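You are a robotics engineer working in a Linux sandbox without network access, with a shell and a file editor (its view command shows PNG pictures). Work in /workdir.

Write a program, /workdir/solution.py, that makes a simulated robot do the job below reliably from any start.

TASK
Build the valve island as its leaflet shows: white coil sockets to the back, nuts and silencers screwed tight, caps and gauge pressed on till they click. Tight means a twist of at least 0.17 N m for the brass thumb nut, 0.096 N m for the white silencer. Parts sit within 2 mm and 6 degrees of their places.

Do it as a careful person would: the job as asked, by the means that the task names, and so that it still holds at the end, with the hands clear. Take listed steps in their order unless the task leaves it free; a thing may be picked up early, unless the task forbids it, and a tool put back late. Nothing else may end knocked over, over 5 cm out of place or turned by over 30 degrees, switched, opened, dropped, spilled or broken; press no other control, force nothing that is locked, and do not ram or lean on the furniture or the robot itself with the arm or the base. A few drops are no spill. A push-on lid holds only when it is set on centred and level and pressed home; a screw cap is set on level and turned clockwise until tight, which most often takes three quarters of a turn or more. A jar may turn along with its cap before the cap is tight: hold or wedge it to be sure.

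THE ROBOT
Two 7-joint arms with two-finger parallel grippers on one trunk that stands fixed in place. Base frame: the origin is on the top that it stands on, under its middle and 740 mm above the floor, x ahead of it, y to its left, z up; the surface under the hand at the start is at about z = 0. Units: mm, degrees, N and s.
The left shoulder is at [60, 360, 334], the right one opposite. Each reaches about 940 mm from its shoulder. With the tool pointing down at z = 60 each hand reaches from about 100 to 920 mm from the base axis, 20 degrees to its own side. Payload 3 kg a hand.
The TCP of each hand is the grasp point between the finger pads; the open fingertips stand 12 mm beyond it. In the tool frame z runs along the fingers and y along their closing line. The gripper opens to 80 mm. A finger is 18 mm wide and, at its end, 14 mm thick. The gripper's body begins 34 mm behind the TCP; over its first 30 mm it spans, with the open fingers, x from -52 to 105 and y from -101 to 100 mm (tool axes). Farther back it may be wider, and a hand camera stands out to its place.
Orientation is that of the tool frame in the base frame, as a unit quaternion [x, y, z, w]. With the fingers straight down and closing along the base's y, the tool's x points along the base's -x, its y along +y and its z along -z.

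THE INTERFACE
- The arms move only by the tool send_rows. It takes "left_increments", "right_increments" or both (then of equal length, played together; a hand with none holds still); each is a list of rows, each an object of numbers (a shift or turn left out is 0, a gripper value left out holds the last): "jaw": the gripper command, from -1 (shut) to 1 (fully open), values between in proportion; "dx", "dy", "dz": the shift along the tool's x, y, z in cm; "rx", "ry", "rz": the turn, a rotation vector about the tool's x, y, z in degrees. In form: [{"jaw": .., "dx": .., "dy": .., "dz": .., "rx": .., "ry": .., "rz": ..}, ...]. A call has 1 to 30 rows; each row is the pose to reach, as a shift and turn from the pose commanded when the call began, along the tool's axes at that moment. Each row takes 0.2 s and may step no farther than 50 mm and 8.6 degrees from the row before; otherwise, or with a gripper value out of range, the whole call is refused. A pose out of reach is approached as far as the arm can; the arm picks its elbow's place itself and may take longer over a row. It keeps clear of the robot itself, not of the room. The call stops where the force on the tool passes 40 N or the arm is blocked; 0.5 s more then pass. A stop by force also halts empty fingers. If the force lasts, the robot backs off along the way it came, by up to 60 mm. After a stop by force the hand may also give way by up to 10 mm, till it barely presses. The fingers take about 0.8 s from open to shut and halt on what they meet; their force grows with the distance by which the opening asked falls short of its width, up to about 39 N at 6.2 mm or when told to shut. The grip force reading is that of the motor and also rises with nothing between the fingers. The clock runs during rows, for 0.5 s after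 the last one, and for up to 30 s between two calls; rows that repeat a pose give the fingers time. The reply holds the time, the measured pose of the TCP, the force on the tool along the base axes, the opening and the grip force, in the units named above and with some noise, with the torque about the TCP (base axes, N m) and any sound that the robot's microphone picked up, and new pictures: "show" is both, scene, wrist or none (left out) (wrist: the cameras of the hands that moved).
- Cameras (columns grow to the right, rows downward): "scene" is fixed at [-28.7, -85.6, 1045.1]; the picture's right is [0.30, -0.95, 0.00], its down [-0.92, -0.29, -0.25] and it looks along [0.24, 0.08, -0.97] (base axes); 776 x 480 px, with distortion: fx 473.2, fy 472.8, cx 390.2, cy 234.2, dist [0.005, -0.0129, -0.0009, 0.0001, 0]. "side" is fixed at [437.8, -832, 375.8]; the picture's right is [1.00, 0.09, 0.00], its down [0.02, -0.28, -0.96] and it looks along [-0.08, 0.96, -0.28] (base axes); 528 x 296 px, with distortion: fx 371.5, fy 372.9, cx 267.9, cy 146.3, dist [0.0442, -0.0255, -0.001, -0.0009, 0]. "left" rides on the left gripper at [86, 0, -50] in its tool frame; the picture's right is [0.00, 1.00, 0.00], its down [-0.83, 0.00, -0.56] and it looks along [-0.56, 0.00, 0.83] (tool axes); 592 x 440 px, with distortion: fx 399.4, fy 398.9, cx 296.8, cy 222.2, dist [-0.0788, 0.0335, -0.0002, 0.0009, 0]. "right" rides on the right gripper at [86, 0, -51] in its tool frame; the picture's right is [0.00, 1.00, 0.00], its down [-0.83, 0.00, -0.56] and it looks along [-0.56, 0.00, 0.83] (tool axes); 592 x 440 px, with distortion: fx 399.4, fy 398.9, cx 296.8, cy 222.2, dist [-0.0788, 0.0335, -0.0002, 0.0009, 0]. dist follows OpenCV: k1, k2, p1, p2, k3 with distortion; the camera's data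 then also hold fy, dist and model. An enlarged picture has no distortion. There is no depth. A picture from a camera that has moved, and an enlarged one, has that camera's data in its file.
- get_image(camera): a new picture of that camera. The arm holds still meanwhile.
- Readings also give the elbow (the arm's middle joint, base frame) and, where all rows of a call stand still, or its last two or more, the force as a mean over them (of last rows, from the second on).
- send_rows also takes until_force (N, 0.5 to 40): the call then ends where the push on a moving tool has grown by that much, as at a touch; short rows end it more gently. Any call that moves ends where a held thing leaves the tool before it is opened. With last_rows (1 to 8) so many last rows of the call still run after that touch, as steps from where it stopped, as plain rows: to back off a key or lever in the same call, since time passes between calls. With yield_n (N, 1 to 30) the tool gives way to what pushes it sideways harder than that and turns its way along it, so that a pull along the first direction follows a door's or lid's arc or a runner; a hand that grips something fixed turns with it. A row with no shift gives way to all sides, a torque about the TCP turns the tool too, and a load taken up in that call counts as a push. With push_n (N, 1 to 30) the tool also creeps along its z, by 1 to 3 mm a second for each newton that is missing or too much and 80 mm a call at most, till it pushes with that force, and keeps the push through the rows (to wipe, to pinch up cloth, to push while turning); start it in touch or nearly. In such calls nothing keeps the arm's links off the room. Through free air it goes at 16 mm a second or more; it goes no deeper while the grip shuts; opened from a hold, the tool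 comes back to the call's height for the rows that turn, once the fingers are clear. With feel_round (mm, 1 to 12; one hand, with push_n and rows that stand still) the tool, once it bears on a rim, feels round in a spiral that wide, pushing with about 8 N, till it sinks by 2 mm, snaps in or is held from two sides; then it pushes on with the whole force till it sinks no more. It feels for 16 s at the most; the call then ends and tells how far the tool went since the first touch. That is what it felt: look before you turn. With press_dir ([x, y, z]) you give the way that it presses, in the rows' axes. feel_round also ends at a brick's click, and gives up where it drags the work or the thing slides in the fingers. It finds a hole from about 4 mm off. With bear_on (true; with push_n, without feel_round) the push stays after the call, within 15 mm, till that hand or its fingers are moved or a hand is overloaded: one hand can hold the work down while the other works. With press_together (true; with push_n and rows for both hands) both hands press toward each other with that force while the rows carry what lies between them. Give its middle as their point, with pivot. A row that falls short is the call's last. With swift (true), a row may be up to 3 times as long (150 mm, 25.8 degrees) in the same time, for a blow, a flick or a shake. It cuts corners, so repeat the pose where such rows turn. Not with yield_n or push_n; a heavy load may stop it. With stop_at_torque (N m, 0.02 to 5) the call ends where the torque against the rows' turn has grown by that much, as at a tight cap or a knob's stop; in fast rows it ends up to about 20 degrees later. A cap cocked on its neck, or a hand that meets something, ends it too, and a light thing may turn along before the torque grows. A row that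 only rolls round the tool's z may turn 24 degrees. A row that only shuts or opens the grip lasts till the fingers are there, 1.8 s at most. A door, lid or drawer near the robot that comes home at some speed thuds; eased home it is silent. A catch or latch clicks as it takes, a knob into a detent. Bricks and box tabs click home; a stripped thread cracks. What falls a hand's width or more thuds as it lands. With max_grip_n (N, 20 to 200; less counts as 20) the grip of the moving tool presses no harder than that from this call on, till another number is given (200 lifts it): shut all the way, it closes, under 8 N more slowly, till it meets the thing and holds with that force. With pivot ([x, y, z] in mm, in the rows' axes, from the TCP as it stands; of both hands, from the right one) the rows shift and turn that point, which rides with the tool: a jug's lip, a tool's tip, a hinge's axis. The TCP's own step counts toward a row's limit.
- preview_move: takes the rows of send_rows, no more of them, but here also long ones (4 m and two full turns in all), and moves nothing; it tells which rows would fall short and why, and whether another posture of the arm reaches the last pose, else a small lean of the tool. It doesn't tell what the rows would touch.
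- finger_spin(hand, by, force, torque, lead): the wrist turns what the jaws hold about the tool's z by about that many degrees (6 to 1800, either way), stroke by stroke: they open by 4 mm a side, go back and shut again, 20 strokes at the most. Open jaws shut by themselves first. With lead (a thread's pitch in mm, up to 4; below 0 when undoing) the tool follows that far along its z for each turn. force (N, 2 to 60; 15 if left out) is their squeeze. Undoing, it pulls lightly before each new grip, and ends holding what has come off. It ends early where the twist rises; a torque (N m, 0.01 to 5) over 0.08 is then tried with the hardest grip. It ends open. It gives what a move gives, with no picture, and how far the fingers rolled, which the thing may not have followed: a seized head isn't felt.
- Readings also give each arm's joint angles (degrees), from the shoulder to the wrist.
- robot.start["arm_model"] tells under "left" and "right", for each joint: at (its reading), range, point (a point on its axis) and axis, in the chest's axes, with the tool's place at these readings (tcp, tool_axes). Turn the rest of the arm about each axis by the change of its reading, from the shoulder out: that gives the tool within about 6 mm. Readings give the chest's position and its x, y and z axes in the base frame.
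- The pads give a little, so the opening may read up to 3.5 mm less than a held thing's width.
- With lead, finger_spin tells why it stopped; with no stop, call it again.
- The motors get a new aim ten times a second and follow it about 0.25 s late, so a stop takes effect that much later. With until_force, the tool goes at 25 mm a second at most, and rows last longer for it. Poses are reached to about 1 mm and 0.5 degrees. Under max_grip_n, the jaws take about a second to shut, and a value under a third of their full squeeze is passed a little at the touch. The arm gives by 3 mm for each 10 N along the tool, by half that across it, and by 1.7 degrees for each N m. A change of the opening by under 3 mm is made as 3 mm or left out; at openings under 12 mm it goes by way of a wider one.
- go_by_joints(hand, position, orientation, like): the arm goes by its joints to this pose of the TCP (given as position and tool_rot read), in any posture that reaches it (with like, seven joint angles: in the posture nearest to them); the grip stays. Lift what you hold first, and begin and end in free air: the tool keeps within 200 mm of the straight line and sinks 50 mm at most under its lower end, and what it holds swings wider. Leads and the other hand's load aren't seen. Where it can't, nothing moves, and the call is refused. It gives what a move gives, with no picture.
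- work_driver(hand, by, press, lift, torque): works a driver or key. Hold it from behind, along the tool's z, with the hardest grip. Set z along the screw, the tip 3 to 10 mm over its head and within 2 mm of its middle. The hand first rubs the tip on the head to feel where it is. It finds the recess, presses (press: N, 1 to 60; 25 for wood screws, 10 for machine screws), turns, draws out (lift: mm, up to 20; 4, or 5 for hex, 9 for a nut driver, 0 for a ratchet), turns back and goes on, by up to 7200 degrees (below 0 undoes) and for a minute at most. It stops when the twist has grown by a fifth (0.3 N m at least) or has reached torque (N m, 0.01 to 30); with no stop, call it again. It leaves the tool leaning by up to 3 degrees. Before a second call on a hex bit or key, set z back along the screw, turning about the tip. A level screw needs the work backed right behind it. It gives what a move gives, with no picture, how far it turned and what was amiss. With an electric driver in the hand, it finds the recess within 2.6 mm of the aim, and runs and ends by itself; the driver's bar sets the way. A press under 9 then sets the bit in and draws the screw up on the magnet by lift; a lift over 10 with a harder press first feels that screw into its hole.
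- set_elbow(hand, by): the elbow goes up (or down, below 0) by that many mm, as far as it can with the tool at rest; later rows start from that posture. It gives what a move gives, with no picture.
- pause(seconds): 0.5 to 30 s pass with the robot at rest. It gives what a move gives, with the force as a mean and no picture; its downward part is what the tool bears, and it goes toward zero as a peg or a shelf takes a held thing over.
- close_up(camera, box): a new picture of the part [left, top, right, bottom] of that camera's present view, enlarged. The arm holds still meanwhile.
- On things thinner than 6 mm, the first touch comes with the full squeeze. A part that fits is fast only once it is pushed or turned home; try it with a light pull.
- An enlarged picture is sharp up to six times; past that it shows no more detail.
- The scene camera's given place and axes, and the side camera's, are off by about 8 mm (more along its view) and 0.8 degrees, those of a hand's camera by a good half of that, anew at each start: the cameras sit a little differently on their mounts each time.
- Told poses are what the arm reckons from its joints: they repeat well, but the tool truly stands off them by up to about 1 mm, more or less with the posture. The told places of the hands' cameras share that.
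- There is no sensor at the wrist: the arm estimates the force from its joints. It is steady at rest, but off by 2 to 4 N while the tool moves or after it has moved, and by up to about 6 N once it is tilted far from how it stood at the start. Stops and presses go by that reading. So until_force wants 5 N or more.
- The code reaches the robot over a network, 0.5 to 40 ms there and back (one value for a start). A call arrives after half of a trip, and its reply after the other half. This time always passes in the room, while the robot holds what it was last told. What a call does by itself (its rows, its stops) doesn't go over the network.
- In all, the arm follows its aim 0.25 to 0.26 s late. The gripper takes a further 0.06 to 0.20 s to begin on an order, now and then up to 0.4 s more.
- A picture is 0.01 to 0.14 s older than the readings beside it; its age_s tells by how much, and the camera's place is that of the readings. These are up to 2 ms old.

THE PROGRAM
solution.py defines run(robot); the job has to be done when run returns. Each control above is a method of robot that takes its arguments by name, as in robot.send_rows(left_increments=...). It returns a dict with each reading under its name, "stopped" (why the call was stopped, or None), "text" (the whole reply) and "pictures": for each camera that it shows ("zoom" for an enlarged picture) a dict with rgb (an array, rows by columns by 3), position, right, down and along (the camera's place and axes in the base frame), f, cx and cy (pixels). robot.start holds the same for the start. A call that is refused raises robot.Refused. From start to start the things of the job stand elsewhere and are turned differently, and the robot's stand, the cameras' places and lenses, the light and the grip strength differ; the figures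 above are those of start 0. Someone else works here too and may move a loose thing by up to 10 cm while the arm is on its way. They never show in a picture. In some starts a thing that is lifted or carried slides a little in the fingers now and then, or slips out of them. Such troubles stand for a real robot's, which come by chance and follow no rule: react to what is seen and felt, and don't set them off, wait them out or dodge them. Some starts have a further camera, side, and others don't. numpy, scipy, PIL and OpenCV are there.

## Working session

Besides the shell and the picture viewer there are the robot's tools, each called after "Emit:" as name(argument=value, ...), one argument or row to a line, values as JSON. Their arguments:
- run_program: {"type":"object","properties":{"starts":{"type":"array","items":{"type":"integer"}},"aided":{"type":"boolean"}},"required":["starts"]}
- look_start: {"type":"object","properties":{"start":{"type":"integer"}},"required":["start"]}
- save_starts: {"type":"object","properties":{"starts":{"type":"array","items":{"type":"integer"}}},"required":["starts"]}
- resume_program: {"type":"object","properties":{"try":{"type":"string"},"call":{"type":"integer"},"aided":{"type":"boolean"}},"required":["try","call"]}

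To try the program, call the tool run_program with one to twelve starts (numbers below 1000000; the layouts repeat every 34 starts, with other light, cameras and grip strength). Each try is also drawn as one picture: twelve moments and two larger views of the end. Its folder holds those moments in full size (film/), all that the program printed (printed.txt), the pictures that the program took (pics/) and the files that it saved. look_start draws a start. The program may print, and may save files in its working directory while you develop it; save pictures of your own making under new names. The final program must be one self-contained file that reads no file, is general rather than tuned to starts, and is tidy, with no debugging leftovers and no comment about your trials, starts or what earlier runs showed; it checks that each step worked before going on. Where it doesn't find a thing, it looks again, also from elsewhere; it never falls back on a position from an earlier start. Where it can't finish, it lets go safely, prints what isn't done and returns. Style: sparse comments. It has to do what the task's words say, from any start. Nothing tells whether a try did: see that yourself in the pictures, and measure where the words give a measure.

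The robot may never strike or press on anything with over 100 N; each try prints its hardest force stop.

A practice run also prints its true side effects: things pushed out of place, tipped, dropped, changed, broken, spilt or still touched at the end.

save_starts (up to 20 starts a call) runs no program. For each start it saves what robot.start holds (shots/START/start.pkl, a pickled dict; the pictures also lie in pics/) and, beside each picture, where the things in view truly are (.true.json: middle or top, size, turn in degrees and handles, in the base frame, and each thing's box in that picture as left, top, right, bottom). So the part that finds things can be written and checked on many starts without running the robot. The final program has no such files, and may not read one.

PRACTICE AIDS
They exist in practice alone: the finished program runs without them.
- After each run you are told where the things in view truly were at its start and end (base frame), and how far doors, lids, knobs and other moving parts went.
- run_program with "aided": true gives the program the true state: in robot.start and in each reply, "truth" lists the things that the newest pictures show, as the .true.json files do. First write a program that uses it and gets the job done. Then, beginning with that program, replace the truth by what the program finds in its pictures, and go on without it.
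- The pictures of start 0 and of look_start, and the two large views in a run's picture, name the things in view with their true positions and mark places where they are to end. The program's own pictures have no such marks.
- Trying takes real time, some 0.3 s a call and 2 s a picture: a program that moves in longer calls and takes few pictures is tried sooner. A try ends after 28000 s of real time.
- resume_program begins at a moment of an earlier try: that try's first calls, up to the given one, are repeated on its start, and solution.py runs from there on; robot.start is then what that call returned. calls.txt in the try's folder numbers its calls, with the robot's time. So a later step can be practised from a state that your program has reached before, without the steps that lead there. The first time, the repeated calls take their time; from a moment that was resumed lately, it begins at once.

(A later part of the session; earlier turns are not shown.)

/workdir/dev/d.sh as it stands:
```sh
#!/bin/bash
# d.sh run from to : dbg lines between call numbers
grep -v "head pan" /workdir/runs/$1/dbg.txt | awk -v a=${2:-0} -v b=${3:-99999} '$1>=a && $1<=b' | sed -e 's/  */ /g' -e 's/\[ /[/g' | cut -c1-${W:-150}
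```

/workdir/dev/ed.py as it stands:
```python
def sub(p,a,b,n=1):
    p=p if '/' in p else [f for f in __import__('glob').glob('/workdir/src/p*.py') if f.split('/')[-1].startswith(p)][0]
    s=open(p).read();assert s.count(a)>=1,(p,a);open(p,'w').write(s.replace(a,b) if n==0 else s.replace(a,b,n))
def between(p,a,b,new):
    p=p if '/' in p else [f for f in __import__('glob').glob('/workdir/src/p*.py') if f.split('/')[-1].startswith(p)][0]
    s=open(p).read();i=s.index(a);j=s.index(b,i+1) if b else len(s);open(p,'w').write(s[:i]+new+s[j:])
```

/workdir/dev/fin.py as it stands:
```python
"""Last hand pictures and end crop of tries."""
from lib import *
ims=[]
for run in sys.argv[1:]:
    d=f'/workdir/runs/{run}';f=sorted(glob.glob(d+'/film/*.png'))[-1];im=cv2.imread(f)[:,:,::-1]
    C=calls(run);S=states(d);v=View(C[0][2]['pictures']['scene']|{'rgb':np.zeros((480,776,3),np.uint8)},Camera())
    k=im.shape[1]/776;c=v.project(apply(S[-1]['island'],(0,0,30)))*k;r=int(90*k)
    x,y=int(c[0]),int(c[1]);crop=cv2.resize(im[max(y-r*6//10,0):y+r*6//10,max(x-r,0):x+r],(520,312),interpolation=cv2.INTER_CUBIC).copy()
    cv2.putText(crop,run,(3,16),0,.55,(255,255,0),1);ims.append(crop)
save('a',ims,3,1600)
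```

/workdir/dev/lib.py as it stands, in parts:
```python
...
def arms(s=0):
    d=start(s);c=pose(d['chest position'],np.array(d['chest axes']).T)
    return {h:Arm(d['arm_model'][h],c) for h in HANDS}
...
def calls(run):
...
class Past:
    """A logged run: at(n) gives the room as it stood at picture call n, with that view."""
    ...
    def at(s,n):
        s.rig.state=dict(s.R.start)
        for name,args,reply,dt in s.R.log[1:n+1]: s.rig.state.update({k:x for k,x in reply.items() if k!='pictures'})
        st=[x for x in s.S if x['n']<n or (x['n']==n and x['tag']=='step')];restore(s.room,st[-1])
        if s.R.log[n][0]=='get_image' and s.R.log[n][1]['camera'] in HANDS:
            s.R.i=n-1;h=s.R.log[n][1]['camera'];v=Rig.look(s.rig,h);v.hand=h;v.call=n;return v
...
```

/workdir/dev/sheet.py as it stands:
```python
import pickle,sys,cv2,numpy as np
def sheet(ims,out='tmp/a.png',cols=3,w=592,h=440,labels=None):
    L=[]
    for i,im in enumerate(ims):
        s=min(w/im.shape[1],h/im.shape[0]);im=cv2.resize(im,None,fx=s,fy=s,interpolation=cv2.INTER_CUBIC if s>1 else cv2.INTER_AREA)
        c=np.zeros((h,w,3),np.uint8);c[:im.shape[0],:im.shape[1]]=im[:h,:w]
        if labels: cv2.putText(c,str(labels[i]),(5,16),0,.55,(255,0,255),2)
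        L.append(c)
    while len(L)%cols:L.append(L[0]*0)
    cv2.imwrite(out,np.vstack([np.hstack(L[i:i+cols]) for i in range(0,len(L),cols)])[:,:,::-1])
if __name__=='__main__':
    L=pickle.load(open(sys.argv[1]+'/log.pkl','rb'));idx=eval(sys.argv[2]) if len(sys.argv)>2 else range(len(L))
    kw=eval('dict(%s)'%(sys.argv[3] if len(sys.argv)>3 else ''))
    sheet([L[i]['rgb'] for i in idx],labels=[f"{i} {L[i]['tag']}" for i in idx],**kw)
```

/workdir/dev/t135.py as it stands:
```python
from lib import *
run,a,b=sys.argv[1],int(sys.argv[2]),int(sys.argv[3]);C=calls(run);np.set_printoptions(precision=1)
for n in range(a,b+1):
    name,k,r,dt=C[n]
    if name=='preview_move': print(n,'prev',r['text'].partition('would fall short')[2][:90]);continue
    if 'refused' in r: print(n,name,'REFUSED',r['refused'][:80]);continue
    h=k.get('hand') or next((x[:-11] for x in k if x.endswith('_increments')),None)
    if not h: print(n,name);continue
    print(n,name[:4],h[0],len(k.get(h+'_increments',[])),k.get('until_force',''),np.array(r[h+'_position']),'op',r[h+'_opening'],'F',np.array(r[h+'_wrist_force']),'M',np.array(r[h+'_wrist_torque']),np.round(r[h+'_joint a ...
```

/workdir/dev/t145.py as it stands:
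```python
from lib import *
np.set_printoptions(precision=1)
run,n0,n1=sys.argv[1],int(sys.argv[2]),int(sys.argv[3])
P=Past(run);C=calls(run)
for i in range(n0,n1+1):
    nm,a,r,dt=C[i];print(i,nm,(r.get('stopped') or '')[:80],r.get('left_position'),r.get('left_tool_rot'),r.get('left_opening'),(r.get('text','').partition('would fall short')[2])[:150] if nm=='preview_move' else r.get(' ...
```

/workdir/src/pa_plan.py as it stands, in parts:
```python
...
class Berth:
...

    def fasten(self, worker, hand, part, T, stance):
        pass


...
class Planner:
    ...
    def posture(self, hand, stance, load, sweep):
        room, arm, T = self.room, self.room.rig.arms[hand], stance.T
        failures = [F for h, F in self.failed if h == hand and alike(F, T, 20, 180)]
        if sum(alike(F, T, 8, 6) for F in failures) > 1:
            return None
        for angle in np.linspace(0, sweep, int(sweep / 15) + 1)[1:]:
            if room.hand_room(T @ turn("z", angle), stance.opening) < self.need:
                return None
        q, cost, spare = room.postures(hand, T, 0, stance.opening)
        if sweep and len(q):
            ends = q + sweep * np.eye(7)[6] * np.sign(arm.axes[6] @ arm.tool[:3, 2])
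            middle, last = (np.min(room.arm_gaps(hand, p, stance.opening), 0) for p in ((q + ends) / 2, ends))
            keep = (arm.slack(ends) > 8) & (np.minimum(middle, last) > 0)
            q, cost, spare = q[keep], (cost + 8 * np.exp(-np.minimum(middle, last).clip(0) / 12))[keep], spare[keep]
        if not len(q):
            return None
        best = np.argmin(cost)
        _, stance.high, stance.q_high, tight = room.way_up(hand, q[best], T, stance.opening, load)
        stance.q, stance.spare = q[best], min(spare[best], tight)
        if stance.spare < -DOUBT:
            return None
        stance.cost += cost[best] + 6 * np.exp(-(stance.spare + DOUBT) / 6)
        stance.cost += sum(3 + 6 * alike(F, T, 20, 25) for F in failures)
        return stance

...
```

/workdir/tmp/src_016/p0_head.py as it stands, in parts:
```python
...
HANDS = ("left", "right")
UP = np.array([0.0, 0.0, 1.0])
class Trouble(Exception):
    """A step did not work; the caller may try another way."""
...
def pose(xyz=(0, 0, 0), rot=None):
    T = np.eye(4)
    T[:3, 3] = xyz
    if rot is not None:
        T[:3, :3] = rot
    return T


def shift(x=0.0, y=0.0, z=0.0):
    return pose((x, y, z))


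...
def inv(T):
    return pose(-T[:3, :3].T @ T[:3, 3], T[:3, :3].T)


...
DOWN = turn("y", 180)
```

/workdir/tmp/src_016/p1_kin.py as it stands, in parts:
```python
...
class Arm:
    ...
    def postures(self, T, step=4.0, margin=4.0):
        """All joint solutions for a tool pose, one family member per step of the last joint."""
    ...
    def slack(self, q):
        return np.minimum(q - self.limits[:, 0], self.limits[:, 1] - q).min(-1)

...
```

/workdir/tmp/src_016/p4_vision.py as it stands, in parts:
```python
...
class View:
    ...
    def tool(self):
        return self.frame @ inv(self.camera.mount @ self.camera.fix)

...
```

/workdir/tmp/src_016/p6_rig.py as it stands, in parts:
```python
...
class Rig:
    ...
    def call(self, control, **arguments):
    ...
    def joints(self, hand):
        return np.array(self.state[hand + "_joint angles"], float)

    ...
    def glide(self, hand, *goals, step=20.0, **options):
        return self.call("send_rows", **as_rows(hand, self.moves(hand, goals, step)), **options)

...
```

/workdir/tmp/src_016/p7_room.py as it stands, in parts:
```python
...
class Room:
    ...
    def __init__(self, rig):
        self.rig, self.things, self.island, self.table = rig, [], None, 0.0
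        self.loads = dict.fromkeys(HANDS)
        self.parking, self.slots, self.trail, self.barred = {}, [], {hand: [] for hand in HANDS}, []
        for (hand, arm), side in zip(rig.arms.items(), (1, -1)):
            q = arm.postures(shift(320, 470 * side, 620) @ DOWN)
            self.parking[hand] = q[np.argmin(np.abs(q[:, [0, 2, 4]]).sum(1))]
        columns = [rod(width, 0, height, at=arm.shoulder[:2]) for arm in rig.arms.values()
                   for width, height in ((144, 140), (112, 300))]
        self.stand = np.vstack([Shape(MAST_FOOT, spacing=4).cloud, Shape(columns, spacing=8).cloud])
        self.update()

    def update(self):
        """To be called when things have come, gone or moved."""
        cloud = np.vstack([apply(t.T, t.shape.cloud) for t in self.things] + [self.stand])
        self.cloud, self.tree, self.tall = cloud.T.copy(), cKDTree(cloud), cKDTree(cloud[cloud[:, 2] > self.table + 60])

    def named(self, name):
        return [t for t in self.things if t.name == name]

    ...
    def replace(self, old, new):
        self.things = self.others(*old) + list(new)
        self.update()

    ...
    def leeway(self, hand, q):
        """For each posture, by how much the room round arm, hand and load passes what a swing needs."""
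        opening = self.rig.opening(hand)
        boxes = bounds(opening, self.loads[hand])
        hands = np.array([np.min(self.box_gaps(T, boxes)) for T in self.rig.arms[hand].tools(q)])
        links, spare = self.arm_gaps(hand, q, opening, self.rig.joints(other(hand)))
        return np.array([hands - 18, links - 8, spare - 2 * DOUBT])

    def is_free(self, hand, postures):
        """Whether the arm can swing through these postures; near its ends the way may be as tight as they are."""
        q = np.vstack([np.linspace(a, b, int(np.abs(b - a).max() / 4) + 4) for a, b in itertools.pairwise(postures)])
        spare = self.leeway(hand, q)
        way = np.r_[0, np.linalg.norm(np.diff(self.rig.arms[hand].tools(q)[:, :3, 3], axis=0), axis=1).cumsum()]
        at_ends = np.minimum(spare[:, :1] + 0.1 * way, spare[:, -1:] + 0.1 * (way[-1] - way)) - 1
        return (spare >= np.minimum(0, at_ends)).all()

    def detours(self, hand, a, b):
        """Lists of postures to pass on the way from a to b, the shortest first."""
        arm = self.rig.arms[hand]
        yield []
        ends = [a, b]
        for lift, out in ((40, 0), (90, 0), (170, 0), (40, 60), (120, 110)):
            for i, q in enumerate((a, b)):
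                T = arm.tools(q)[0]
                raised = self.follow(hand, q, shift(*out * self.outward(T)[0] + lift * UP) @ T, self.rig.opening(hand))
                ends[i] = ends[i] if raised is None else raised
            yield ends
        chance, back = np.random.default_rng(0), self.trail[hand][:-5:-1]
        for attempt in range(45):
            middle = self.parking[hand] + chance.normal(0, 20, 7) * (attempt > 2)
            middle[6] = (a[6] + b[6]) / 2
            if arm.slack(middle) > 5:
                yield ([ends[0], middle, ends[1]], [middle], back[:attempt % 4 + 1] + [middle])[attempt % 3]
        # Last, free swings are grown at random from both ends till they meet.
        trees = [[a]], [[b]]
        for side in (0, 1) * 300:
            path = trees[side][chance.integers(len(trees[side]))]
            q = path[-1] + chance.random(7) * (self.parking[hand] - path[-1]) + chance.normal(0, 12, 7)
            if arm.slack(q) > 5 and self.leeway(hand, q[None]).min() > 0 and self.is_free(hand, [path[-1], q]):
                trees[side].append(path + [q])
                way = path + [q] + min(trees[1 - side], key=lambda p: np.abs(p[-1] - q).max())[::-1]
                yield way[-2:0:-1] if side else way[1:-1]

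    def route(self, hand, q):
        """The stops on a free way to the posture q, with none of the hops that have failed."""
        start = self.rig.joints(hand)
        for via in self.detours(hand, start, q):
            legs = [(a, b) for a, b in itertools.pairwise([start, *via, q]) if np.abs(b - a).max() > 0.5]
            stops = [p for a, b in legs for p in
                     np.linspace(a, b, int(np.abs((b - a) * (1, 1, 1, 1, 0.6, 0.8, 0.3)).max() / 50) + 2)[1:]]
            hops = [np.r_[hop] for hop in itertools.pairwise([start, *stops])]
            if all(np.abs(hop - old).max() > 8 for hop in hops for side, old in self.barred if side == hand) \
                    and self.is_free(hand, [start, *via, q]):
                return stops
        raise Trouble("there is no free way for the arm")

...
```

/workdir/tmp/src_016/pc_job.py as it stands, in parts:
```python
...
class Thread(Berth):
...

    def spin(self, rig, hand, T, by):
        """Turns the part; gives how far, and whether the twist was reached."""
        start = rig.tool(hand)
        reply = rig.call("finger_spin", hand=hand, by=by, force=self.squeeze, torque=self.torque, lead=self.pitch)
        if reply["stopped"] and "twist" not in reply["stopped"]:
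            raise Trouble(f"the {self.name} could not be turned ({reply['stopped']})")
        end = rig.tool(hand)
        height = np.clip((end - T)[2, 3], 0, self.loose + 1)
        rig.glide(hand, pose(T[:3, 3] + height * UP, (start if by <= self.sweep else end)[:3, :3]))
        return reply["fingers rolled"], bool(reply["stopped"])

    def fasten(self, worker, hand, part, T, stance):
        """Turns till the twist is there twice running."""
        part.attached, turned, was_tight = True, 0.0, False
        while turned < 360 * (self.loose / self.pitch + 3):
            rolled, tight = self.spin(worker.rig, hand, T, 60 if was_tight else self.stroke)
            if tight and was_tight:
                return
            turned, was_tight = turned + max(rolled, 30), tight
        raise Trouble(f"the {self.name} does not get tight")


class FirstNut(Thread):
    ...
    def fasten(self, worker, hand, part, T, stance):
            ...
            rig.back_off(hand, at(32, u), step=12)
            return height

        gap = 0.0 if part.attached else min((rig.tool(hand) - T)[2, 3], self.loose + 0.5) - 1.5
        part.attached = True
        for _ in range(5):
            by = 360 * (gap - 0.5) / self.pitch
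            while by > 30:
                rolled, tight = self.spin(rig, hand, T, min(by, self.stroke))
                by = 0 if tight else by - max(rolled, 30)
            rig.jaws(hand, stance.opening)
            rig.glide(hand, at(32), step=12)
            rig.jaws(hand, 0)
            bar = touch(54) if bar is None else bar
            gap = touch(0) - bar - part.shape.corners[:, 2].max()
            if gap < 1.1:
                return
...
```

```bash
cd /workdir/dev; rm -f ../tmp/a.png; sed -i 's/r=int(90\*k)/r=int(104*k)/; s/r\*6\/\/10/r*6\/\/10/g' fin.py; timeout 200 python3 fin.py $(ls ../runs | grep ^016); for r in $(ls ../runs | grep ^016); do echo -n "$r: tight "; grep -c "rose to the torque" ../runs/$r/dbg.txt | tr '\n' ' '; grep "heard" ../runs/$r/dbg.txt | grep -o "snap\|pop\|thud\|crack" | sort | uniq -c | tr '\n' ' '; echo; done
```

```text
016_start137: tight 8       4 snap 
016_start138: tight 8       4 snap 
016_start141: tight 10       4 snap 
016_start142: tight 8       4 snap 
016_start144: tight 8       4 snap 
016_start146: tight 8       4 snap 
016_start147: tight 8       4 snap 
016_start149: tight 8       4 snap       1 thud 
016_start150: tight 8       4 snap       1 thud 
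016_start151: tight 8       4 snap 
016_start155: tight 8       4 snap 
016_start189: tight 8       4 snap 
```

```bash
cd /workdir/dev; grep -v "denied\|drift\|go_by_joints was" ../runs/016_start155/dbg.txt | grep -B14 -A22 "did not click" | cut -c1-170; echo; grep -v "denied\|drift\|go_by_joints was" ../runs/016_start155/dbg.txt | grep -B2 -A1 "no free way" | cut -c1-170; echo; grep -v "denied\|go_by_joints was" ../runs/016_start141/dbg.txt | grep -B9 -A3 "could not be turned" | cut -c1-150
```

```text
1306    # send_rows 15 [ 293.61 -206.17   -7.74] op 80.0    
1309  search cap [111.13 -20.39   7.25]
1320   inspect [111. -20.  15.] 0.69
1320  found [108. -20.   5.] 1 0.69
1320  plan left at [108. -20.   5.] tilt 1 slant 20 19 w 18 32 lift 5.0 0.0 cost 17.76 to manifold   cap
1325   confirm [-1.52  0.7   1.76] 0.74
1333   in_hand [ 0.  0.  0. -0.  0. -0.] 0.0 op [16.8, 79.8]
1336   stop 11.05
1336   peck 7.05
1337    # send_rows 22 [52.11 15.47 84.44] op 16.6    
1338    # send_rows 34 [51.81 15.07 84.24] op 16.5    
1339    # send_rows 34 [51.81 14.97 84.14] op 16.5    
1344   stop 5.83
1345    # send_rows 36 [51.31 13.57 94.14] op 0.0    
1346   TROUBLE the cap did not click
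1348  plan right at [306. 179. 100.] tilt 0 slant 0 0 w 18 32 lift 0.0 0.0 cost 2.37 to manifold INPLACE  cap
1355   confirm [-0.1   0.11 -5.93] 0.74
1358    # send_rows 22 [50.21 12.74 78.15] op 17.3    
1359    # send_rows 34 [49.92 13.34 77.55] op 17.3    
1360    # send_rows 34 [49.92 13.34 77.45] op 17.3    
1365   stop 3.44
1366    > send_rows {'heard': 'snap'}
1366    # send_rows 36 [50.9  13.72 91.16] op 0.0    snap
1370   verify [0.02 0.16 0.   0.63 0.61 0.  ] 0.76
1370 STEP silencer t 1619.4
1370  plan right at [453.  17.  28.] tilt 0 slant 0 0 w 18 32 lift 0.0 0.0 cost 5.83 to manifold   silencer
1376   confirm [ 0.37  0.47 -5.6 ] 0.75
1384   in_hand [-0.21 -0.05 -0.1  -0.05 -0.11  0.03] 0.61 op [32.0, 16.8]
1387   peck 2.5
1388    # finger_spin  [128.75 -23.6   35.7 ] op 27.8 60.0 1  
1390    # finger_spin  [127.85 -23.19  35.7 ] op 28.0 60.0 1  
1392    # finger_spin  [126.75 -21.79  36.  ] op 27.8 60.0 1  
1394    # finger_spin  [126.75 -21.79  36.1 ] op 28.0 60.0 1  
1396    # finger_spin  [127.15 -22.2   36.5 ] op 28.0 60.0 1  
1398    # finger_spin  [127.25 -22.4   35.79] op 27.7 60.0 1  
1400    # finger_spin  [126.74 -22.9   35.79] op 28.0 60.0 1  
1402    # finger_spin  [127.74 -22.42  36.39] op 27.0 60.0 1  

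412  plan left at [ 16. 548.  35.] tilt 0 slant 40 40 w 9 23 lift 0.0 0.0 cost 24.09 to manifold   red valve
432   confirm [1.29 0.25 0.54] 0.82
435   TROUBLE there is no free way for the arm
486  plan left at [ 16. 549.  35.] tilt 0 slant 40 40 w 9 23 lift 0.0 0.0 cost 30.28 to manifold   red valve
487   TROUBLE there is no free way for the arm
534  plan left at [ 16. 549.  35.] tilt 0 slant 40 40 w 9 23 lift 0.0 0.0 cost 36.75 to manifold   red valve
535   TROUBLE there is no free way for the arm
582  plan left at [ 16. 549.  35.] tilt 0 slant 40 40 w 9 23 lift 0.0 0.0 cost 38.68 to manifold   red valve
583   TROUBLE there is no free way for the arm
630  plan left at [ 16. 549.  35.] tilt 0 slant 50 50 w 9 23 lift 0.0 0.0 cost 53.35 to manifold   red valve
631   TROUBLE there is no free way for the arm
681  plan left at [ 16. 549.  35.] tilt 0 slant 10 10 w 9 23 lift 0.0 0.0 cost 62.88 to manifold   red valve

776  plan left at [ 142. -149.    8.] tilt 0 slant 0 0 w 24.5 38.5 lift 0.0 0.0 cost 5.89 to manifold   nut
782   confirm [-0.12  0.25 -4.34] 0.62
790   in_hand [ 0.07 -0.01  0.08 -0.04  0.2  -0.02] 0.87 op [23.2, 22.6]
790   drift [-0.07 -0.03 -0.25  0.08]
793   stop 5.89
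793   peck 5.89
794    # finger_spin  [-88.92 -14.14  64.12] op 36.1 540.0 4  
796    # finger_spin  [-87.98 -14.55  62.55] op 36.1 540.0 4  
798    # finger_spin  [-88.42 -14.52  61.65] op 23.4 34.0 1 the force on the tool passed its limit at 53 N (the readings 
798   TROUBLE the nut could not be turned (the force on the tool passed its limit at 53 N (the readings are from after the stop); the commanded pose i
800  plan right at [278.  68.  81.] tilt 0 slant 0 0 w 24.5 38.5 lift 0.0 0.0 cost 2.34 to manifold INPLACE  nut
809   confirm [-1.77 -0.91  5.42] 0.61
817   stop 3.86
--
837 STEP nut t 785.0
865  plan right at [ 225. -444.    8.] tilt 0 slant 0 0 w 24.5 38.5 lift 0.0 0.0 cost 20.8 to manifold   nut
873   confirm [ 0.33 -0.71 -3.58] 0.82
876    > send_rows {'right hand out of reach, approached as far as the arm can': "row 7 (row 7: the arm would meet the robot's body; short by 17.0 mm 
883   in_hand [ 0.24  0.28  0.12  0.05 -0.24  0.01] 0.44 op [38.2, 23.2]
883   drift [ 0.04 -0.11  0.23 -0.03]
886   stop 5.77
886   peck 5.77
887    # finger_spin  [ 88.09 -15.33  64.72] op 23.2 86.0 2 the force on the tool passed its limit at 40 N (the readings 
887   TROUBLE the nut could not be turned (the force on the tool passed its limit at 40 N (the readings are from after the stop); the commanded pose i
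889  plan left at [ 278. -108.   81.] tilt 0 slant 0 0 w 24.5 38.5 lift 0.0 0.0 cost 1.16 to manifold INPLACE  nut
898   confirm [ 3.18 -0.78 -0.89] 0.56
901    # finger_spin  [ 88.27 -14.87  56.55] op 38.4 394.0 5 the twist at the wrist rose to the torque asked for 
```

View /workdir/tmp/a.png

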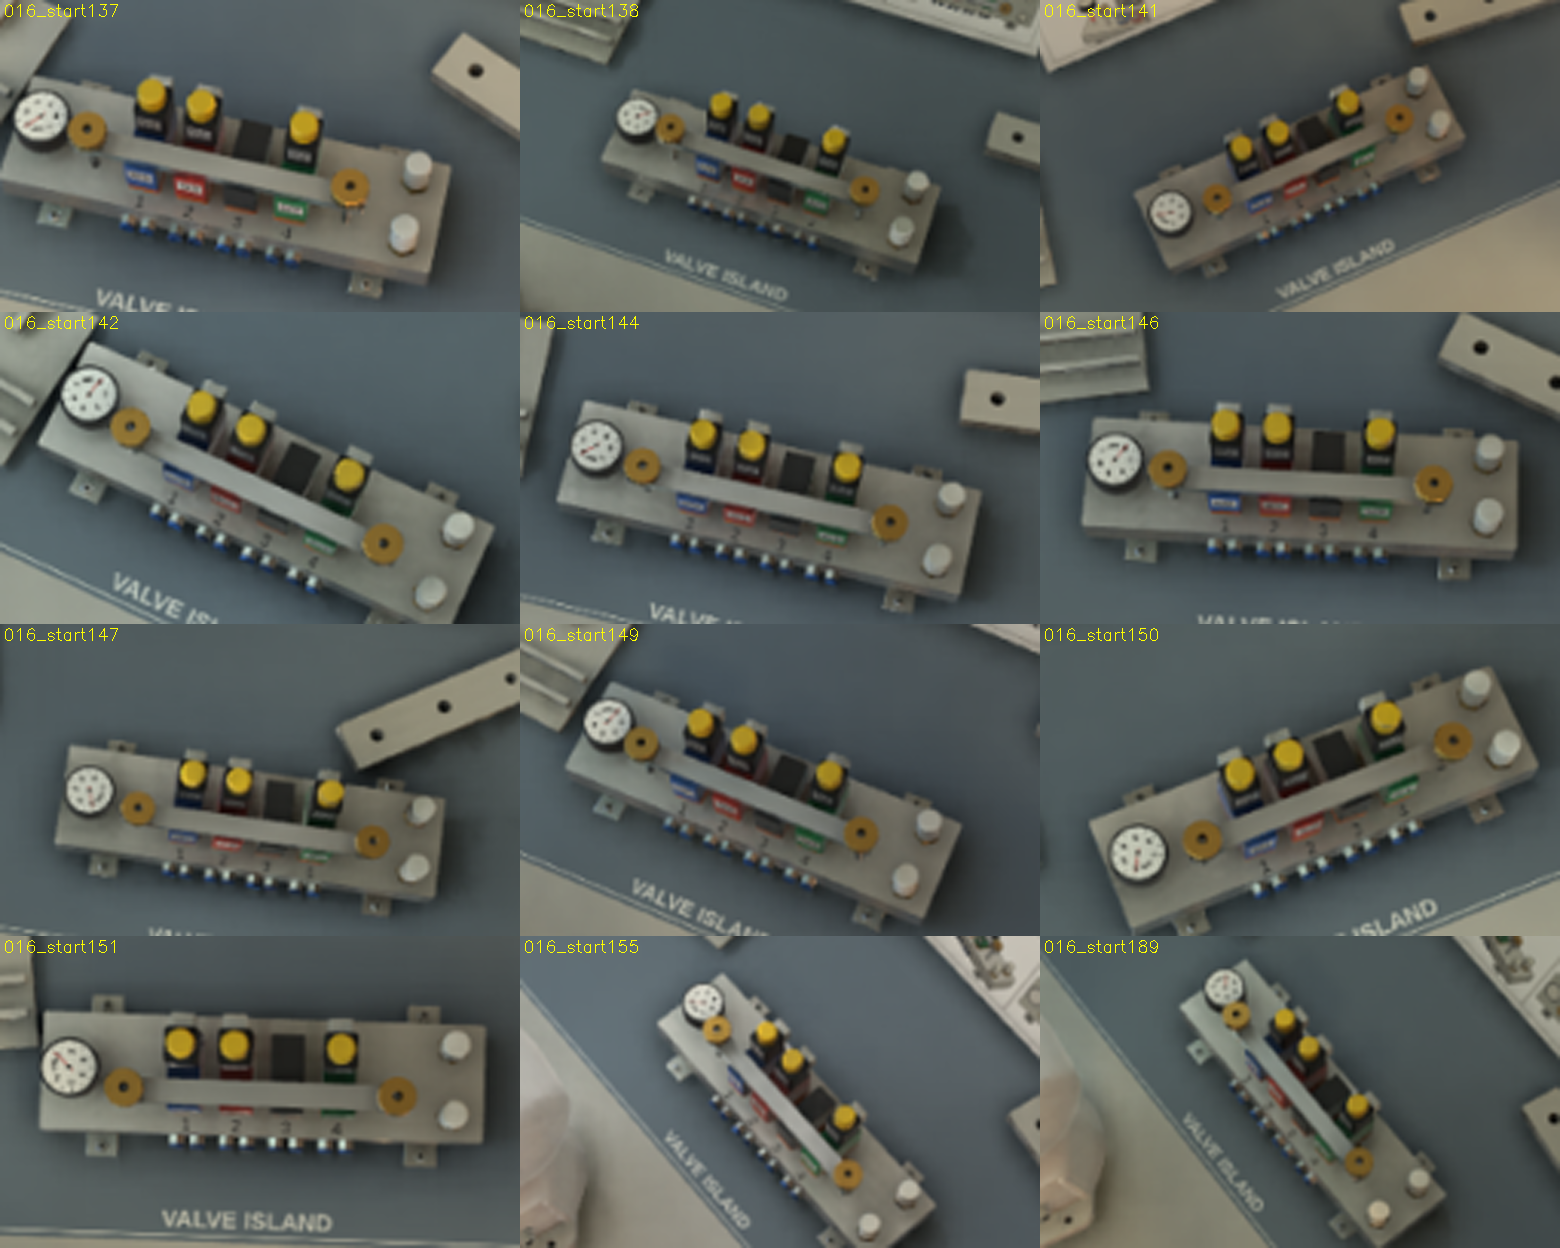

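```bash
cd /workdir/dev; W=150 ./d.sh 016_start141 795 945 | grep -v "denied\|go_by_joints was" | head -50; timeout 100 python3 t135.py 016_start141 793 799 | cut -c1-170;  timeout 100 python3 t135.py 016_start141 885 888 | cut -c1-170; W=150 ./d.sh 016_start155 428 440
```

```text
796 # finger_spin [-87.98 -14.55 62.55] op 36.1 540.0 4 
798 # finger_spin [-88.42 -14.52 61.65] op 23.4 34.0 1 the force on the tool passed its limit at 53 N (the readings 
798 TROUBLE the nut could not be turned (the force on the tool passed its limit at 53 N (the readings are from after the stop); the commanded pose is 
800 plan right at [278. 68. 81.] tilt 0 slant 0 0 w 24.5 38.5 lift 0.0 0.0 cost 2.34 to manifold INPLACE nut
809 confirm [-1.77 -0.91 5.42] 0.61
817 stop 3.86
820 > send_rows {'stopped': 'stopped in row 13 (right hand): the force on the tool passed its limit', 'stopped in row 13 (right hand)': 'the force on 
820 stop 22.09
824 # finger_spin [-88.05 -14.71 61.06] op 37.9 540.0 4 
826 # finger_spin [-88.13 -14.51 60.12] op 37.8 442.0 4 
833 stop 19.3
837 drift [-0.26 0.13 -0.01 0.01]
837 verify [-0.13 0.17 0.08 1.21 0.96 0. ] 0.76
837 STEP nut t 785.0
865 plan right at [225. -444. 8.] tilt 0 slant 0 0 w 24.5 38.5 lift 0.0 0.0 cost 20.8 to manifold nut
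873 confirm [0.33 -0.71 -3.58] 0.82
876 > send_rows {'right hand out of reach, approached as far as the arm can': "row 7 (row 7: the arm would meet the robot's body; short by 17.0 mm an"
883 in_hand [0.24 0.28 0.12 0.05 -0.24 0.01] 0.44 op [38.2, 23.2]
883 drift [0.04 -0.11 0.23 -0.03]
886 stop 5.77
886 peck 5.77
887 # finger_spin [88.09 -15.33 64.72] op 23.2 86.0 2 the force on the tool passed its limit at 40 N (the readings 
887 TROUBLE the nut could not be turned (the force on the tool passed its limit at 40 N (the readings are from after the stop); the commanded pose is 
889 plan left at [278. -108. 81.] tilt 0 slant 0 0 w 24.5 38.5 lift 0.0 0.0 cost 1.16 to manifold INPLACE nut
898 confirm [3.18 -0.78 -0.89] 0.56
901 # finger_spin [88.27 -14.87 56.55] op 38.4 394.0 5 the twist at the wrist rose to the torque asked for 
903 # finger_spin [87.53 -17.66 59.33] op 38.2 60.0 1 
905 # finger_spin [88.8 -15.57 56.81] op 36.3 540.0 5 
907 # finger_spin [87.89 -14.76 56.6 ] op 36.9 404.0 5 the twist at the wrist rose to the torque asked for 
909 # finger_spin [88.14 -18.34 58.57] op 37.8 60.0 1 
911 # finger_spin [87.37 -14.33 57.14] op 38.1 540.0 4 
913 # finger_spin [90.56 -14.87 58.35] op 37.9 27.0 2 the twist at the wrist rose to the torque asked for 
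915 # finger_spin [91.96 -15.27 58.04] op 37.4 0.0 2 the twist at the wrist rose to the torque asked for 
919 drift [0.07 -0.21 0.01 -0.04]
919 verify [-0.16 0.16 0. 0.72 1.24 0. ] 0.8
919 STEP nut t 1054.2
919 plan right at [278. 68. 81.] tilt 0 slant 0 0 w 24.5 38.5 lift 0.0 0.0 cost 2.34 to manifold INPLACE nut
927 confirm [0.4 -0.11 -6.28] 0.74
930 # finger_spin [-87.65 -14.61 58.47] op 38.2 180.0 3 the twist at the wrist rose to the torque asked for 
932 # finger_spin [-87.56 -14.51 59.67] op 37.2 1.0 2 the twist at the wrist rose to the torque asked for 
936 drift [-0.06 0.69 0.14 0.03]
936 verify [-0.3 0.17 0.01 0.79 -1.52 0. ] 0.8
936 STEP coil t 1110.4
793 send l 4 6 [277.8  69.2  94.3] op 23.2 F [-1.4  1.1 -0.6] M [ 0.  -0.2  0.2] [ 33   1  20 163   0  16  -6] stopped in row 3 (left hand): the force on th
794 fing l 0  [279.   69.6  93.1] op 36.1 F [-1.3 -1.1 -2.5] M [ 0.3 -0.2 -0.1] [  20    2   32  162   -3   16 -185] 
795 send l 1  [277.3  68.4  92.9] op 36.1 F [-0.3  1.1 -1. ] M [ 0.2 -0.1 -0.1] [  20    2   32  162   -3   16 -185] 
796 fing l 0  [278.6  68.7  91.5] op 36.1 F [ 0.1  0.2 -2.1] M [0.2 0.  0.1] [  16    3   36  162   -6   16 -183] 
797 send l 1  [277.7  69.   91.6] op 36.1 F [-0.6  0.2 -2.6] M [ 0.2 -0.1 -0. ] [  16    3   36  162   -6   16 -183] 
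798 fing l 0  [278.5  69.4  90.2] op 23.4 F [ 2.5 -4.8 -2.1] M [ 0.1  0.1 -0.1] [ -24   10   70  161  -30   19 -209] the force on the tool passed its limit at 53 
799 send l 1  [278.5  69.4  90.1] op 38.2 F [ 0.8 -1.1 -1.3] M [ 0.2  0.1 -0.1] [ -24   10   69  161  -30   19 -209] 
885 send r 10 6 [ 278.  -108.2   92.4] op 23.2 F [ 0.   1.1 -0.7] M [-0.2  0.2  0.2] [-51  26  85 162 -61  30   1] stopped in row 8 (right hand): the force on t
886 send r 4 6 [ 278.  -108.2   92.4] op 23.2 F [ 0.2  1.3 -1. ] M [-0.2  0.2  0.2] [-51  26  85 162 -61  30   1] stopped in row 3 (right hand): the force on t
887 fing r 0  [ 277.6 -108.    92.7] op 23.2 F [0.7 3.3 1.3] M [-0.2  0.   0.2] [-59   6 101 167 -24  16 100] the force on the tool passed its limit at 40 
888 send r 1  [ 277.6 -108.    92.7] op 38.2 F [0.7 3.  0.2] M [-0.1  0.1  0.2] [-59   6 101 167 -24  16 100] 
432 confirm [1.29 0.25 0.54] 0.82
435 TROUBLE there is no free way for the arm
```

```bash
cd /workdir/dev; python3 t145.py 016_start155 426 440 | cut -c1-150; cat > t151.py <<'E'
from lib import *
np.set_printoptions(precision=0,suppress=True)
P=Past('016_start155');P.at(432);room=P.room;room.allows=lambda h,T:True;rig=P.rig;arm=rig.arms['left']
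for name,args,reply,dt in P.R.log[433:487]: rig.state.update({k:x for k,x in reply.items() if k!='pictures'})
a=rig.joints('left');print(a,rig.tool('left')[:3,3],room.leeway('left',a[None]).T)
for i in range(405,445):
    r=P.R.log[i][2]
    if 'left_joint angles' in r: q=np.array(r['left_joint angles']);print(i,P.R.log[i][0],q,np.array(r['left_position']),room.leeway('left',q[None]).T)
for b in (room.parking['left'],):
    q=np.linspace(a,b,12);print(room.leeway('left',q))
    t=time.time()
    try: print(len(room.route('left',b)))
    except Trouble as e: print(e)
    print(time.time()-t)
E
timeout 300 python3 t151.py | cut -c1-150
```

```text
426 go_by_joints  [-197.3, 188.9, 299.9] [0.803, 0.395, 0.357, -0.268] 22.6 
427 go_by_joints  [-298.0, 258.5, 187.9] [0.85, 0.193, 0.385, -0.303] 22.6 
428 go_by_joints  [-137.8, 463.3, 130.6] [0.822, -0.104, 0.56, -0.012] 22.6 
429 go_by_joints  [3.2, 546.0, 146.1] [0.862, -0.374, 0.313, 0.137] 22.6 
430 preview_move  None None None 
431 send_rows  [-11.2, 560.2, 117.0] [0.862, -0.373, 0.314, 0.137] 22.6 
432 get_image  None None None 
433 send_rows  [3.4, 547.0, 50.7] [0.864, -0.369, 0.315, 0.135] 22.6 
434 send_rows  [3.0, 546.5, 50.8] [0.865, -0.366, 0.315, 0.134] 8.5 
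435 send_rows  [2.5, 546.3, 202.6] [0.866, -0.365, 0.316, 0.134] 8.5 
436 go_by_joints  [2.7, 545.7, 145.6] [0.862, -0.373, 0.313, 0.138] 8.5 
437 preview_move  None None None 
438 send_rows  [3.8, 547.2, 95.7] [0.866, -0.365, 0.315, 0.134] 8.5 
439 send_rows  [2.7, 547.1, 51.0] [0.865, -0.367, 0.316, 0.13] 8.5 
440 send_rows  [2.6, 547.1, 50.9] [0.865, -0.367, 0.316, 0.13] 22.6 
[135.  72.  90. 160. -47.  90.  62.] [-10. 561. 145.] [[ 7. 44. 40.]]
413 send_rows [ -27.  -10.   30.  159. -152.  -25.  -67.] [301. 285. 157.] [[ 7. 59. 61.]]
414 go_by_joints [ -22.  -10.   21.  150. -137.   18.  -57.] [524. 364. 226.] [[  7.  54. 130.]]
415 go_by_joints [ -20.   -9.   14.  142. -121.   61.  -47.] [594. 527. 393.] [[  7.  46. 183.]]
416 go_by_joints [-36.  -4.  -6. 127. -68.  95. -21.] [252. 804. 407.] [[  7.  46. 225.]]
417 go_by_joints [ -1. -28.   4. 103. -17. 116. -35.] [377. 402. 622.] [[  7.  50. 181.]]
418 go_by_joints [-13. -38.  -8. 106. -17. 115. -24.] [288. 537. 639.] [[  7.  49. 174.]]
419 go_by_joints [ 15. -55. -15. 107. -11. 108. -22.] [269. 459. 702.] [[  7.  48. 190.]]
420 go_by_joints [ 15. -64.  -1. 112. -26. 104.  -6.] [223. 419. 742.] [[  7.  47. 197.]]
421 go_by_joints [ 10. -58.  -8. 117. -51. 114.  -6.] [215. 562. 692.] [[  7.  49. 170.]]
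422 go_by_joints [ 39. -56.  -3. 116. -67.  96. -33.] [332. 434. 794.] [[  7.  46. 231.]]
423 go_by_joints [ 39. -38. -24. 107. -52. 106. -28.] [425. 511. 656.] [[  7.  48. 201.]]
424 go_by_joints [ 82. -59.  10. 138. -17.  96.   9.] [104. 124. 533.] [[ 7. 46. 86.]]
425 go_by_joints [ 96. -37.  36. 143. -10.  96.  11.] [-81. 122. 372.] [[ 7. 45. 18.]]
426 go_by_joints [ 66. -16.  67. 132.  22. 109.  -7.] [-197.  189.  300.] [[ 7. 48. 13.]]
427 go_by_joints [106.  24.  48. 125.   9.  91.   2.] [-298.  258.  188.] [[ 7. 46. 61.]]
428 go_by_joints [120.  50.  69. 144. -20.  92.  33.] [-138.  463.  131.] [[ 7. 37. 35.]]
429 go_by_joints [133.  73.  91. 163. -48.  91.  63.] [  3. 546. 146.] [[ 7. 45. 30.]]
431 send_rows [138.  71.  84. 159. -51.  88.  62.] [-11. 560. 117.] [[ 7. 43. 55.]]
433 send_rows [142.  72.  70. 160. -63.  81.  63.] [  3. 547.  51.] [[-15.  42.  31.]]
434 send_rows [142.  72.  70. 160. -63.  81.  63.] [  3. 546.  51.] [[-15.  42.  30.]]
435 send_rows [130.  75. 102. 162. -37.  97.  65.] [  2. 546. 203.] [[ 7. 46. 11.]]
436 go_by_joints [133.  73.  91. 162. -47.  91.  63.] [  3. 546. 146.] [[ 7. 45. 30.]]
438 send_rows [137.  72.  80. 162. -56.  85.  63.] [  4. 547.  96.] [[-5. 43. 40.]]
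439 send_rows [142.  71.  70. 160. -63.  80.  63.] [  3. 547.  51.] [[-15.  41.  30.]]
440 send_rows [142.  71.  70. 160. -63.  80.  63.] [  3. 547.  51.] [[-15.  41.  30.]]
441 send_rows [137.  72.  85. 159. -51.  88.  62.] [-10. 561. 119.] [[ 7. 43. 54.]]
442 send_rows [135.  72.  90. 160. -47.  90.  62.] [-10. 561. 146.] [[ 7. 44. 40.]]
[[  7.   7.   7.   7.   7.   7.   7.   7.   7.   7.   7.   7.]
 [ 44.  41.  39.  38.  38.  40.  42.  45.  47.  48.  48.  48.]
 [ 40.  15. -11.  -1.   3. -62. -23.  86. 196. 192. 187. 184.]]
there is no free way for the arm
7.7381911277771
```

```bash
cd /workdir/dev; cat > t152.py <<'E'
from lib import *
import os,collections
S=collections.defaultdict(lambda:[0,0,0])
for run in sorted(r for r in os.listdir('../runs') if r[:3] in('012','013','014','015','016')):
    try: C=calls(run)
    except Exception: continue
    q={}
    for nm,a,r,dt in C:
        if nm=='finger_spin' and 'refused' not in r:
            h=a['hand'];k=(a['force'],int(q[h][3]//5*5));S[k][0]+=1
            if 'passed its limit' in (r['stopped'] or ''): S[k][1]+=1;print(run,h,np.round(q[h]),np.round(r[h+'_joint angles']))
        for h in HANDS:
            if h+'_joint angles' in r: q[h]=r[h+'_joint angles']
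print({k:S[k][:2] for k in sorted(S) if k[1]>=135})
E
timeout 300 python3 t152.py
```

```text
015_start102 left [-57.  16.  91. 166. -49.  21. -23.] [-55.  20.  88. 165. -56.  24.   2.]
016_start141 left [  16.    3.   36.  162.   -6.   16. -183.] [ -24.   10.   70.  161.  -30.   19. -209.]
016_start141 right [-51.  26.  85. 162. -61.  30.   1.] [-59.   6. 101. 167. -24.  16. 100.]
{(25, 135): [2, 0], (25, 140): [42, 0], (25, 145): [112, 0], (25, 150): [171, 0], (25, 155): [57, 0], (40, 135): [34, 0], (40, 140): [40, 0], (40, 145): [33, 0], (40, 150): [37, 0], (40, 155): [44, 0], (40, 160): [11, 2], (40, 165): [2, 1], (40, 170): [5, 0]}
```

```bash
cd /workdir/dev; cat > e7.py <<'E'
from ed import *
between('p7','''        chance, back = np.random.default_rng(0)''','''    def route(self''','''        chance, parking, trees = self.chance, self.parking[hand], ([[a]], [[b]])

        def grow(side, path, q):
            if arm.slack(q) > 5 and self.leeway(hand, q[None]).min() > 0 and self.is_free(hand, [path[-1], q]):
                trees[side].append(path + [q])
                way = path + [q] + min(trees[1 - side], key=lambda p: np.abs(p[-1] - q).max())[::-1]
                yield way[-2:0:-1] if side else way[1:-1]

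        for attempt in range(30):
            middle = parking + chance.normal(0, 20, 7) * (attempt > 1)
            middle[6] = (a[6] + b[6]) / 2
            if arm.slack(middle) > 5:
                yield [middle] if attempt % 2 else [ends[0], middle, ends[1]]
        # Last, free swings are grown from both ends till they meet: back the way the arm came, then at random.
        yield from grow(1, [b], parking)
        for q in self.trail[hand][:-25:-1]:
            yield from grow(0, trees[0][-1], q)
        for side in (0, 1) * 300:
            path = trees[side][chance.integers(len(trees[side]))]
            yield from grow(side, path, path[-1] + chance.random(7) * (parking - path[-1]) + chance.normal(0, 12, 7))

''')
sub('p7','''        self.loads = dict.fromkeys(HANDS)
''','''        self.loads, self.chance = dict.fromkeys(HANDS), np.random.default_rng(0)
''')
sub('pa','''            q, cost, spare = q[keep], (cost + 8 * np.exp(-np.minimum(middle, last).clip(0) / 12))[keep], spare[keep]
''','''            # A tightly folded arm strays from the axis as it spins a part.
            cost = cost + 8 * np.exp(-np.minimum(middle, last).clip(0) / 12) + (q[:, 3] - 155).clip(0)
            q, cost, spare = q[keep], cost[keep], spare[keep]
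''')
between('pc','''    def spin(self''','''    def fasten(self, worker, hand, part, T, stance):
        """Turns till''','''    def spin(self, rig, hand, part, T, by):
        """Turns the part; gives how far, and whether the twist was reached."""
        start = rig.tool(hand)
        reply = rig.call("finger_spin", hand=hand, by=by, force=self.squeeze, torque=self.torque, lead=self.pitch)
        end = rig.tool(hand)
        height = np.clip((end - T)[2, 3], 0, self.loose + 1)
        if reply["stopped"] and "twist" not in reply["stopped"]:
            part.T = shift(z=height) @ part.T
            raise Trouble(f"the {self.name} could not be turned ({reply['stopped']})")
        rig.glide(hand, pose(T[:3, 3] + height * UP, (start if by <= self.sweep else end)[:3, :3]))
        return reply["fingers rolled"], bool(reply["stopped"])

''')
sub('pc','self.spin(worker.rig, hand, T,','self.spin(worker.rig, hand, part, T,')
sub('pc','self.spin(rig, hand, T,','self.spin(rig, hand, part, T,')
E
python3 e7.py; cat > t151.py <<'E'
from lib import *
np.set_printoptions(precision=0,suppress=True)
P=Past('016_start155');P.at(432);room=P.room;room.allows=lambda h,T:True;rig=P.rig;arm=rig.arms['left']
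part=room.named('red valve')[0];last=None
for upto in (435,486):
    room.trail['left']=[]
    for i,(name,args,reply,dt) in enumerate(P.R.log[:upto+1]):
        if name=='go_by_joints' and args['hand']=='left' and 'refused' not in reply: room.trail['left'].append(last)
        if 'left_joint angles' in reply: last=np.array(reply['left_joint angles'])
        rig.state.update({k:x for k,x in reply.items() if k!='pictures'})
        if i==434: held=inv(rig.tool('left'))@part.T
    if upto==435: room.loads['left']=(part,held);room.replace([part],[])
    else: room.loads['left']=None;room.replace([],[part])
    for b in (room.parking['left'],room.postures('left',shift(400,250,200)@DOWN)[0][0]):
        t=time.time()
        try: print(len(room.route('left',b)))
        except Trouble as e: print(e)
        print(round(time.time()-t,1))
E
timeout 300 python3 t151.py; awk 'length>120{print FILENAME": "FNR}' ../src/*.py
```

```text
7
0.6
9
0.6
8
0.5
10
0.6
```

```bash
cd /workdir/dev; cat > e8.py <<'E'
from ed import *
sub('pc','''    def spin(self, rig, hand, part, T, by):
        """Turns the part; gives how far, and whether the twist was reached."""
        start = rig.tool(hand)
''','''    def spin(self, worker, hand, part, T, by):
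        """Turns the part; gives how far, and whether the twist was reached."""
        rig, start = worker.rig, worker.rig.tool(hand)
''')
sub('pc','''            part.T = shift(z=height) @ part.T
''','''            part.T = shift(z=height) @ part.T
            worker.room.update()
''')
sub('pc','self.spin(worker.rig, hand, part, T,','self.spin(worker, hand, part, T,')
sub('pc','self.spin(rig, hand, part, T,','self.spin(worker, hand, part, T,')
E
python3 e8.py; f() { grep -v "denied\|drift\|go_by_joints was" ../runs/$1/dbg.txt | grep -B$3 -A$4 "$2" | cut -c1-160; echo; }; f 016_start147 "met something\|no room for the f\|declines all" 5 4; f 016_start151 "slipped" 2 16
```

```text
166  CLEAR silencer 33
166  plan right at [ 173. -233.   10.] tilt 90 slant 10 10 w 18 32 lift 2.0 0.0 cost 21.36 to (array([ 346., -409.,   10.]), 90)   silencer
173   confirm [0.6  1.03 0.  ] 0.77
183   TROUBLE the robot declines all ways for the arm
187   stop 0.1
257  CLEAR None 6
257 STEP seal t 221.5
257  plan left at [381. 178.  17.] tilt 0 slant 0 0 w 52 66 lift 0.0 3.0 cost 7.88 to manifold   seal
--
566   verify [ 0.1   0.21  0.7   0.01  0.42 -0.  ] 0.77
566 STEP nut t 808.6
590  plan left at [ 123. -227.    8.] tilt 0 slant 10 10 w 24.5 38.5 lift 1.0 0.0 cost 16.14 to (array([420., -40.,   0.]), 0)   nut
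597   confirm [ 0.83 -1.07  3.86] 0.88
598    > send_rows {'left hand out of reach, approached as far as the arm can': "row 14 (row 14: the arm would meet the robot's body; short by 4.0 mm a"}
598   TROUBLE the hand met something at the nut
646  plan left at [ 124. -228.    8.] tilt 0 slant 20 20 w 24.5 38.5 lift 2.0 0.0 cost 25.78 to (array([420., -40.,   0.]), 0)   nut
652   confirm [ 0.62  0.78 -9.42] 0.86
663  plan left at [420. -40.   8.] tilt 0 slant 0 0 w 24.5 38.5 lift 0.0 0.0 cost 3.3 to manifold   nut
668   confirm [-1.44  0.4  -8.55] 0.7
--
926    # finger_spin  [128.78 -23.64  35.37] op 26.9 2.0 2 the twist at the wrist rose to the torque asked for 
930   verify [ 0.24  0.02  0.27  0.07 -0.86  0.  ] 0.67
931 STEP silencer t 1564.4
945  plan right at [ 170. -231.   10.] tilt 90 slant 10 80 w 18 32 lift 3.0 0.0 cost 32.96 to manifold   silencer
952   confirm [-0.18 -0.31  0.  ] 0.67
952   TROUBLE no room for the fingers at the silencer
974  plan left at [ 170. -231.   10.] tilt 90 slant 0 0 w 18 32 lift 0.0 0.0 cost 10.52 to (array([ 340., -308.,   10.]), 90)   silencer
980   confirm [-0.1  -0.17  0.  ] 0.84
990  plan right at [ 340. -320.   10.] tilt 90 slant 10 80 w 18 32 lift 2.0 0.0 cost 24.99 to manifold   silencer
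998   confirm [-1.05 -1.82  0.  ] 0.64

415   confirm [3.56 0.12 0.06] 0.92
418    > send_rows {'stopped': 'stopped in row 6 (right hand): the held thing left the tool; the comma', 'stopped in row 6 (right hand)': 'the held thing left t
418   TROUBLE the bar slipped out of the fingers
419  search bar [404.5  351.85  87.44]
422   inspect [405. 352.  15.] 1.0
422  found [404. 348.  18.] 0 1.0
422  plan right at [404. 348.  18.] tilt 0 slant 0 0 w 16 30 lift 0.0 0.0 cost 9.66 to manifold   bar
427   confirm [ 0.81 -0.28  0.04] 0.97
436   in_hand [ 0.96  0.09 -0.13 -0.01 -0.07  0.01] 0.66 op [22.4, 15.6]
439   stop 4.86
439   peck 5.86
440    > send_rows {'stopped': 'stopped in row 3 (right hand): it sank and bears again, or is held fro', 'the right tool went since the first touch': '[-0.1, -1
440    # send_rows  [  7.59 -14.69  49.43] op 15.6   stopped in row 3 (right hand): it sank and bears again, or i 
443   verify [-0.28 -0.09  0.96  0.29  0.6  -0.12] 0.97
443 STEP nut t 598.3
443  plan right at [437.  -5.   7.] tilt 0 slant 0 0 w 24.5 38.5 lift 0.0 0.0 cost 3.77 to manifold   nut
449   confirm [ 0.43 -0.28  1.89] 0.72
457   in_hand [ 0.04  0.1   0.05  0.02 -0.22  0.01] 0.84 op [22.4, 23.6]
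460   stop 6.11
--
902    > go_by_joints {'stopped': 'stopped (left hand): the held thing left the tool; the commanded pose ', 'stopped (left hand)': 'the held thing left the tool
902   TROUBLE the arm was stopped on its way
902   TROUBLE the gauge slipped out of the fingers
902  search gauge [345.9  -58.62 168.84]
913   inspect [346. -59.  15.] None
916   changes [400.  -7.  12.] [187.  93.  12.] [319.  -6.  12.]
923   inspect [319.  -6.  12.] 0.59
923  found [419.  -8.  19.] 92 0.59
926  plan left at [419.  -8.  19.] tilt 92 slant 0 0 w 43 57 lift 0.0 0.0 cost 13.67 to (array([ 409., -124.,   21.]), 92)  ROUGH gauge
931   confirm [-0.03  0.64  0.  ] 0.63
942  search gauge [ 400.   -140.     19.93]
951   inspect [ 400. -140.   15.] None
953   changes [326.  -7.  12.] [187.  95.  12.] [ 418. -127.   12.] [274. 274.  12.]
962   inspect [ 418. -127.   12.] None
964   inspect [326.  -7.  12.] None
966   inspect [187.  95.  12.] None
968   inspect [274. 274.  12.] None
981   inspect [ 357. -372.   18.] None
995   inspect [243. 107.  43.] None
```

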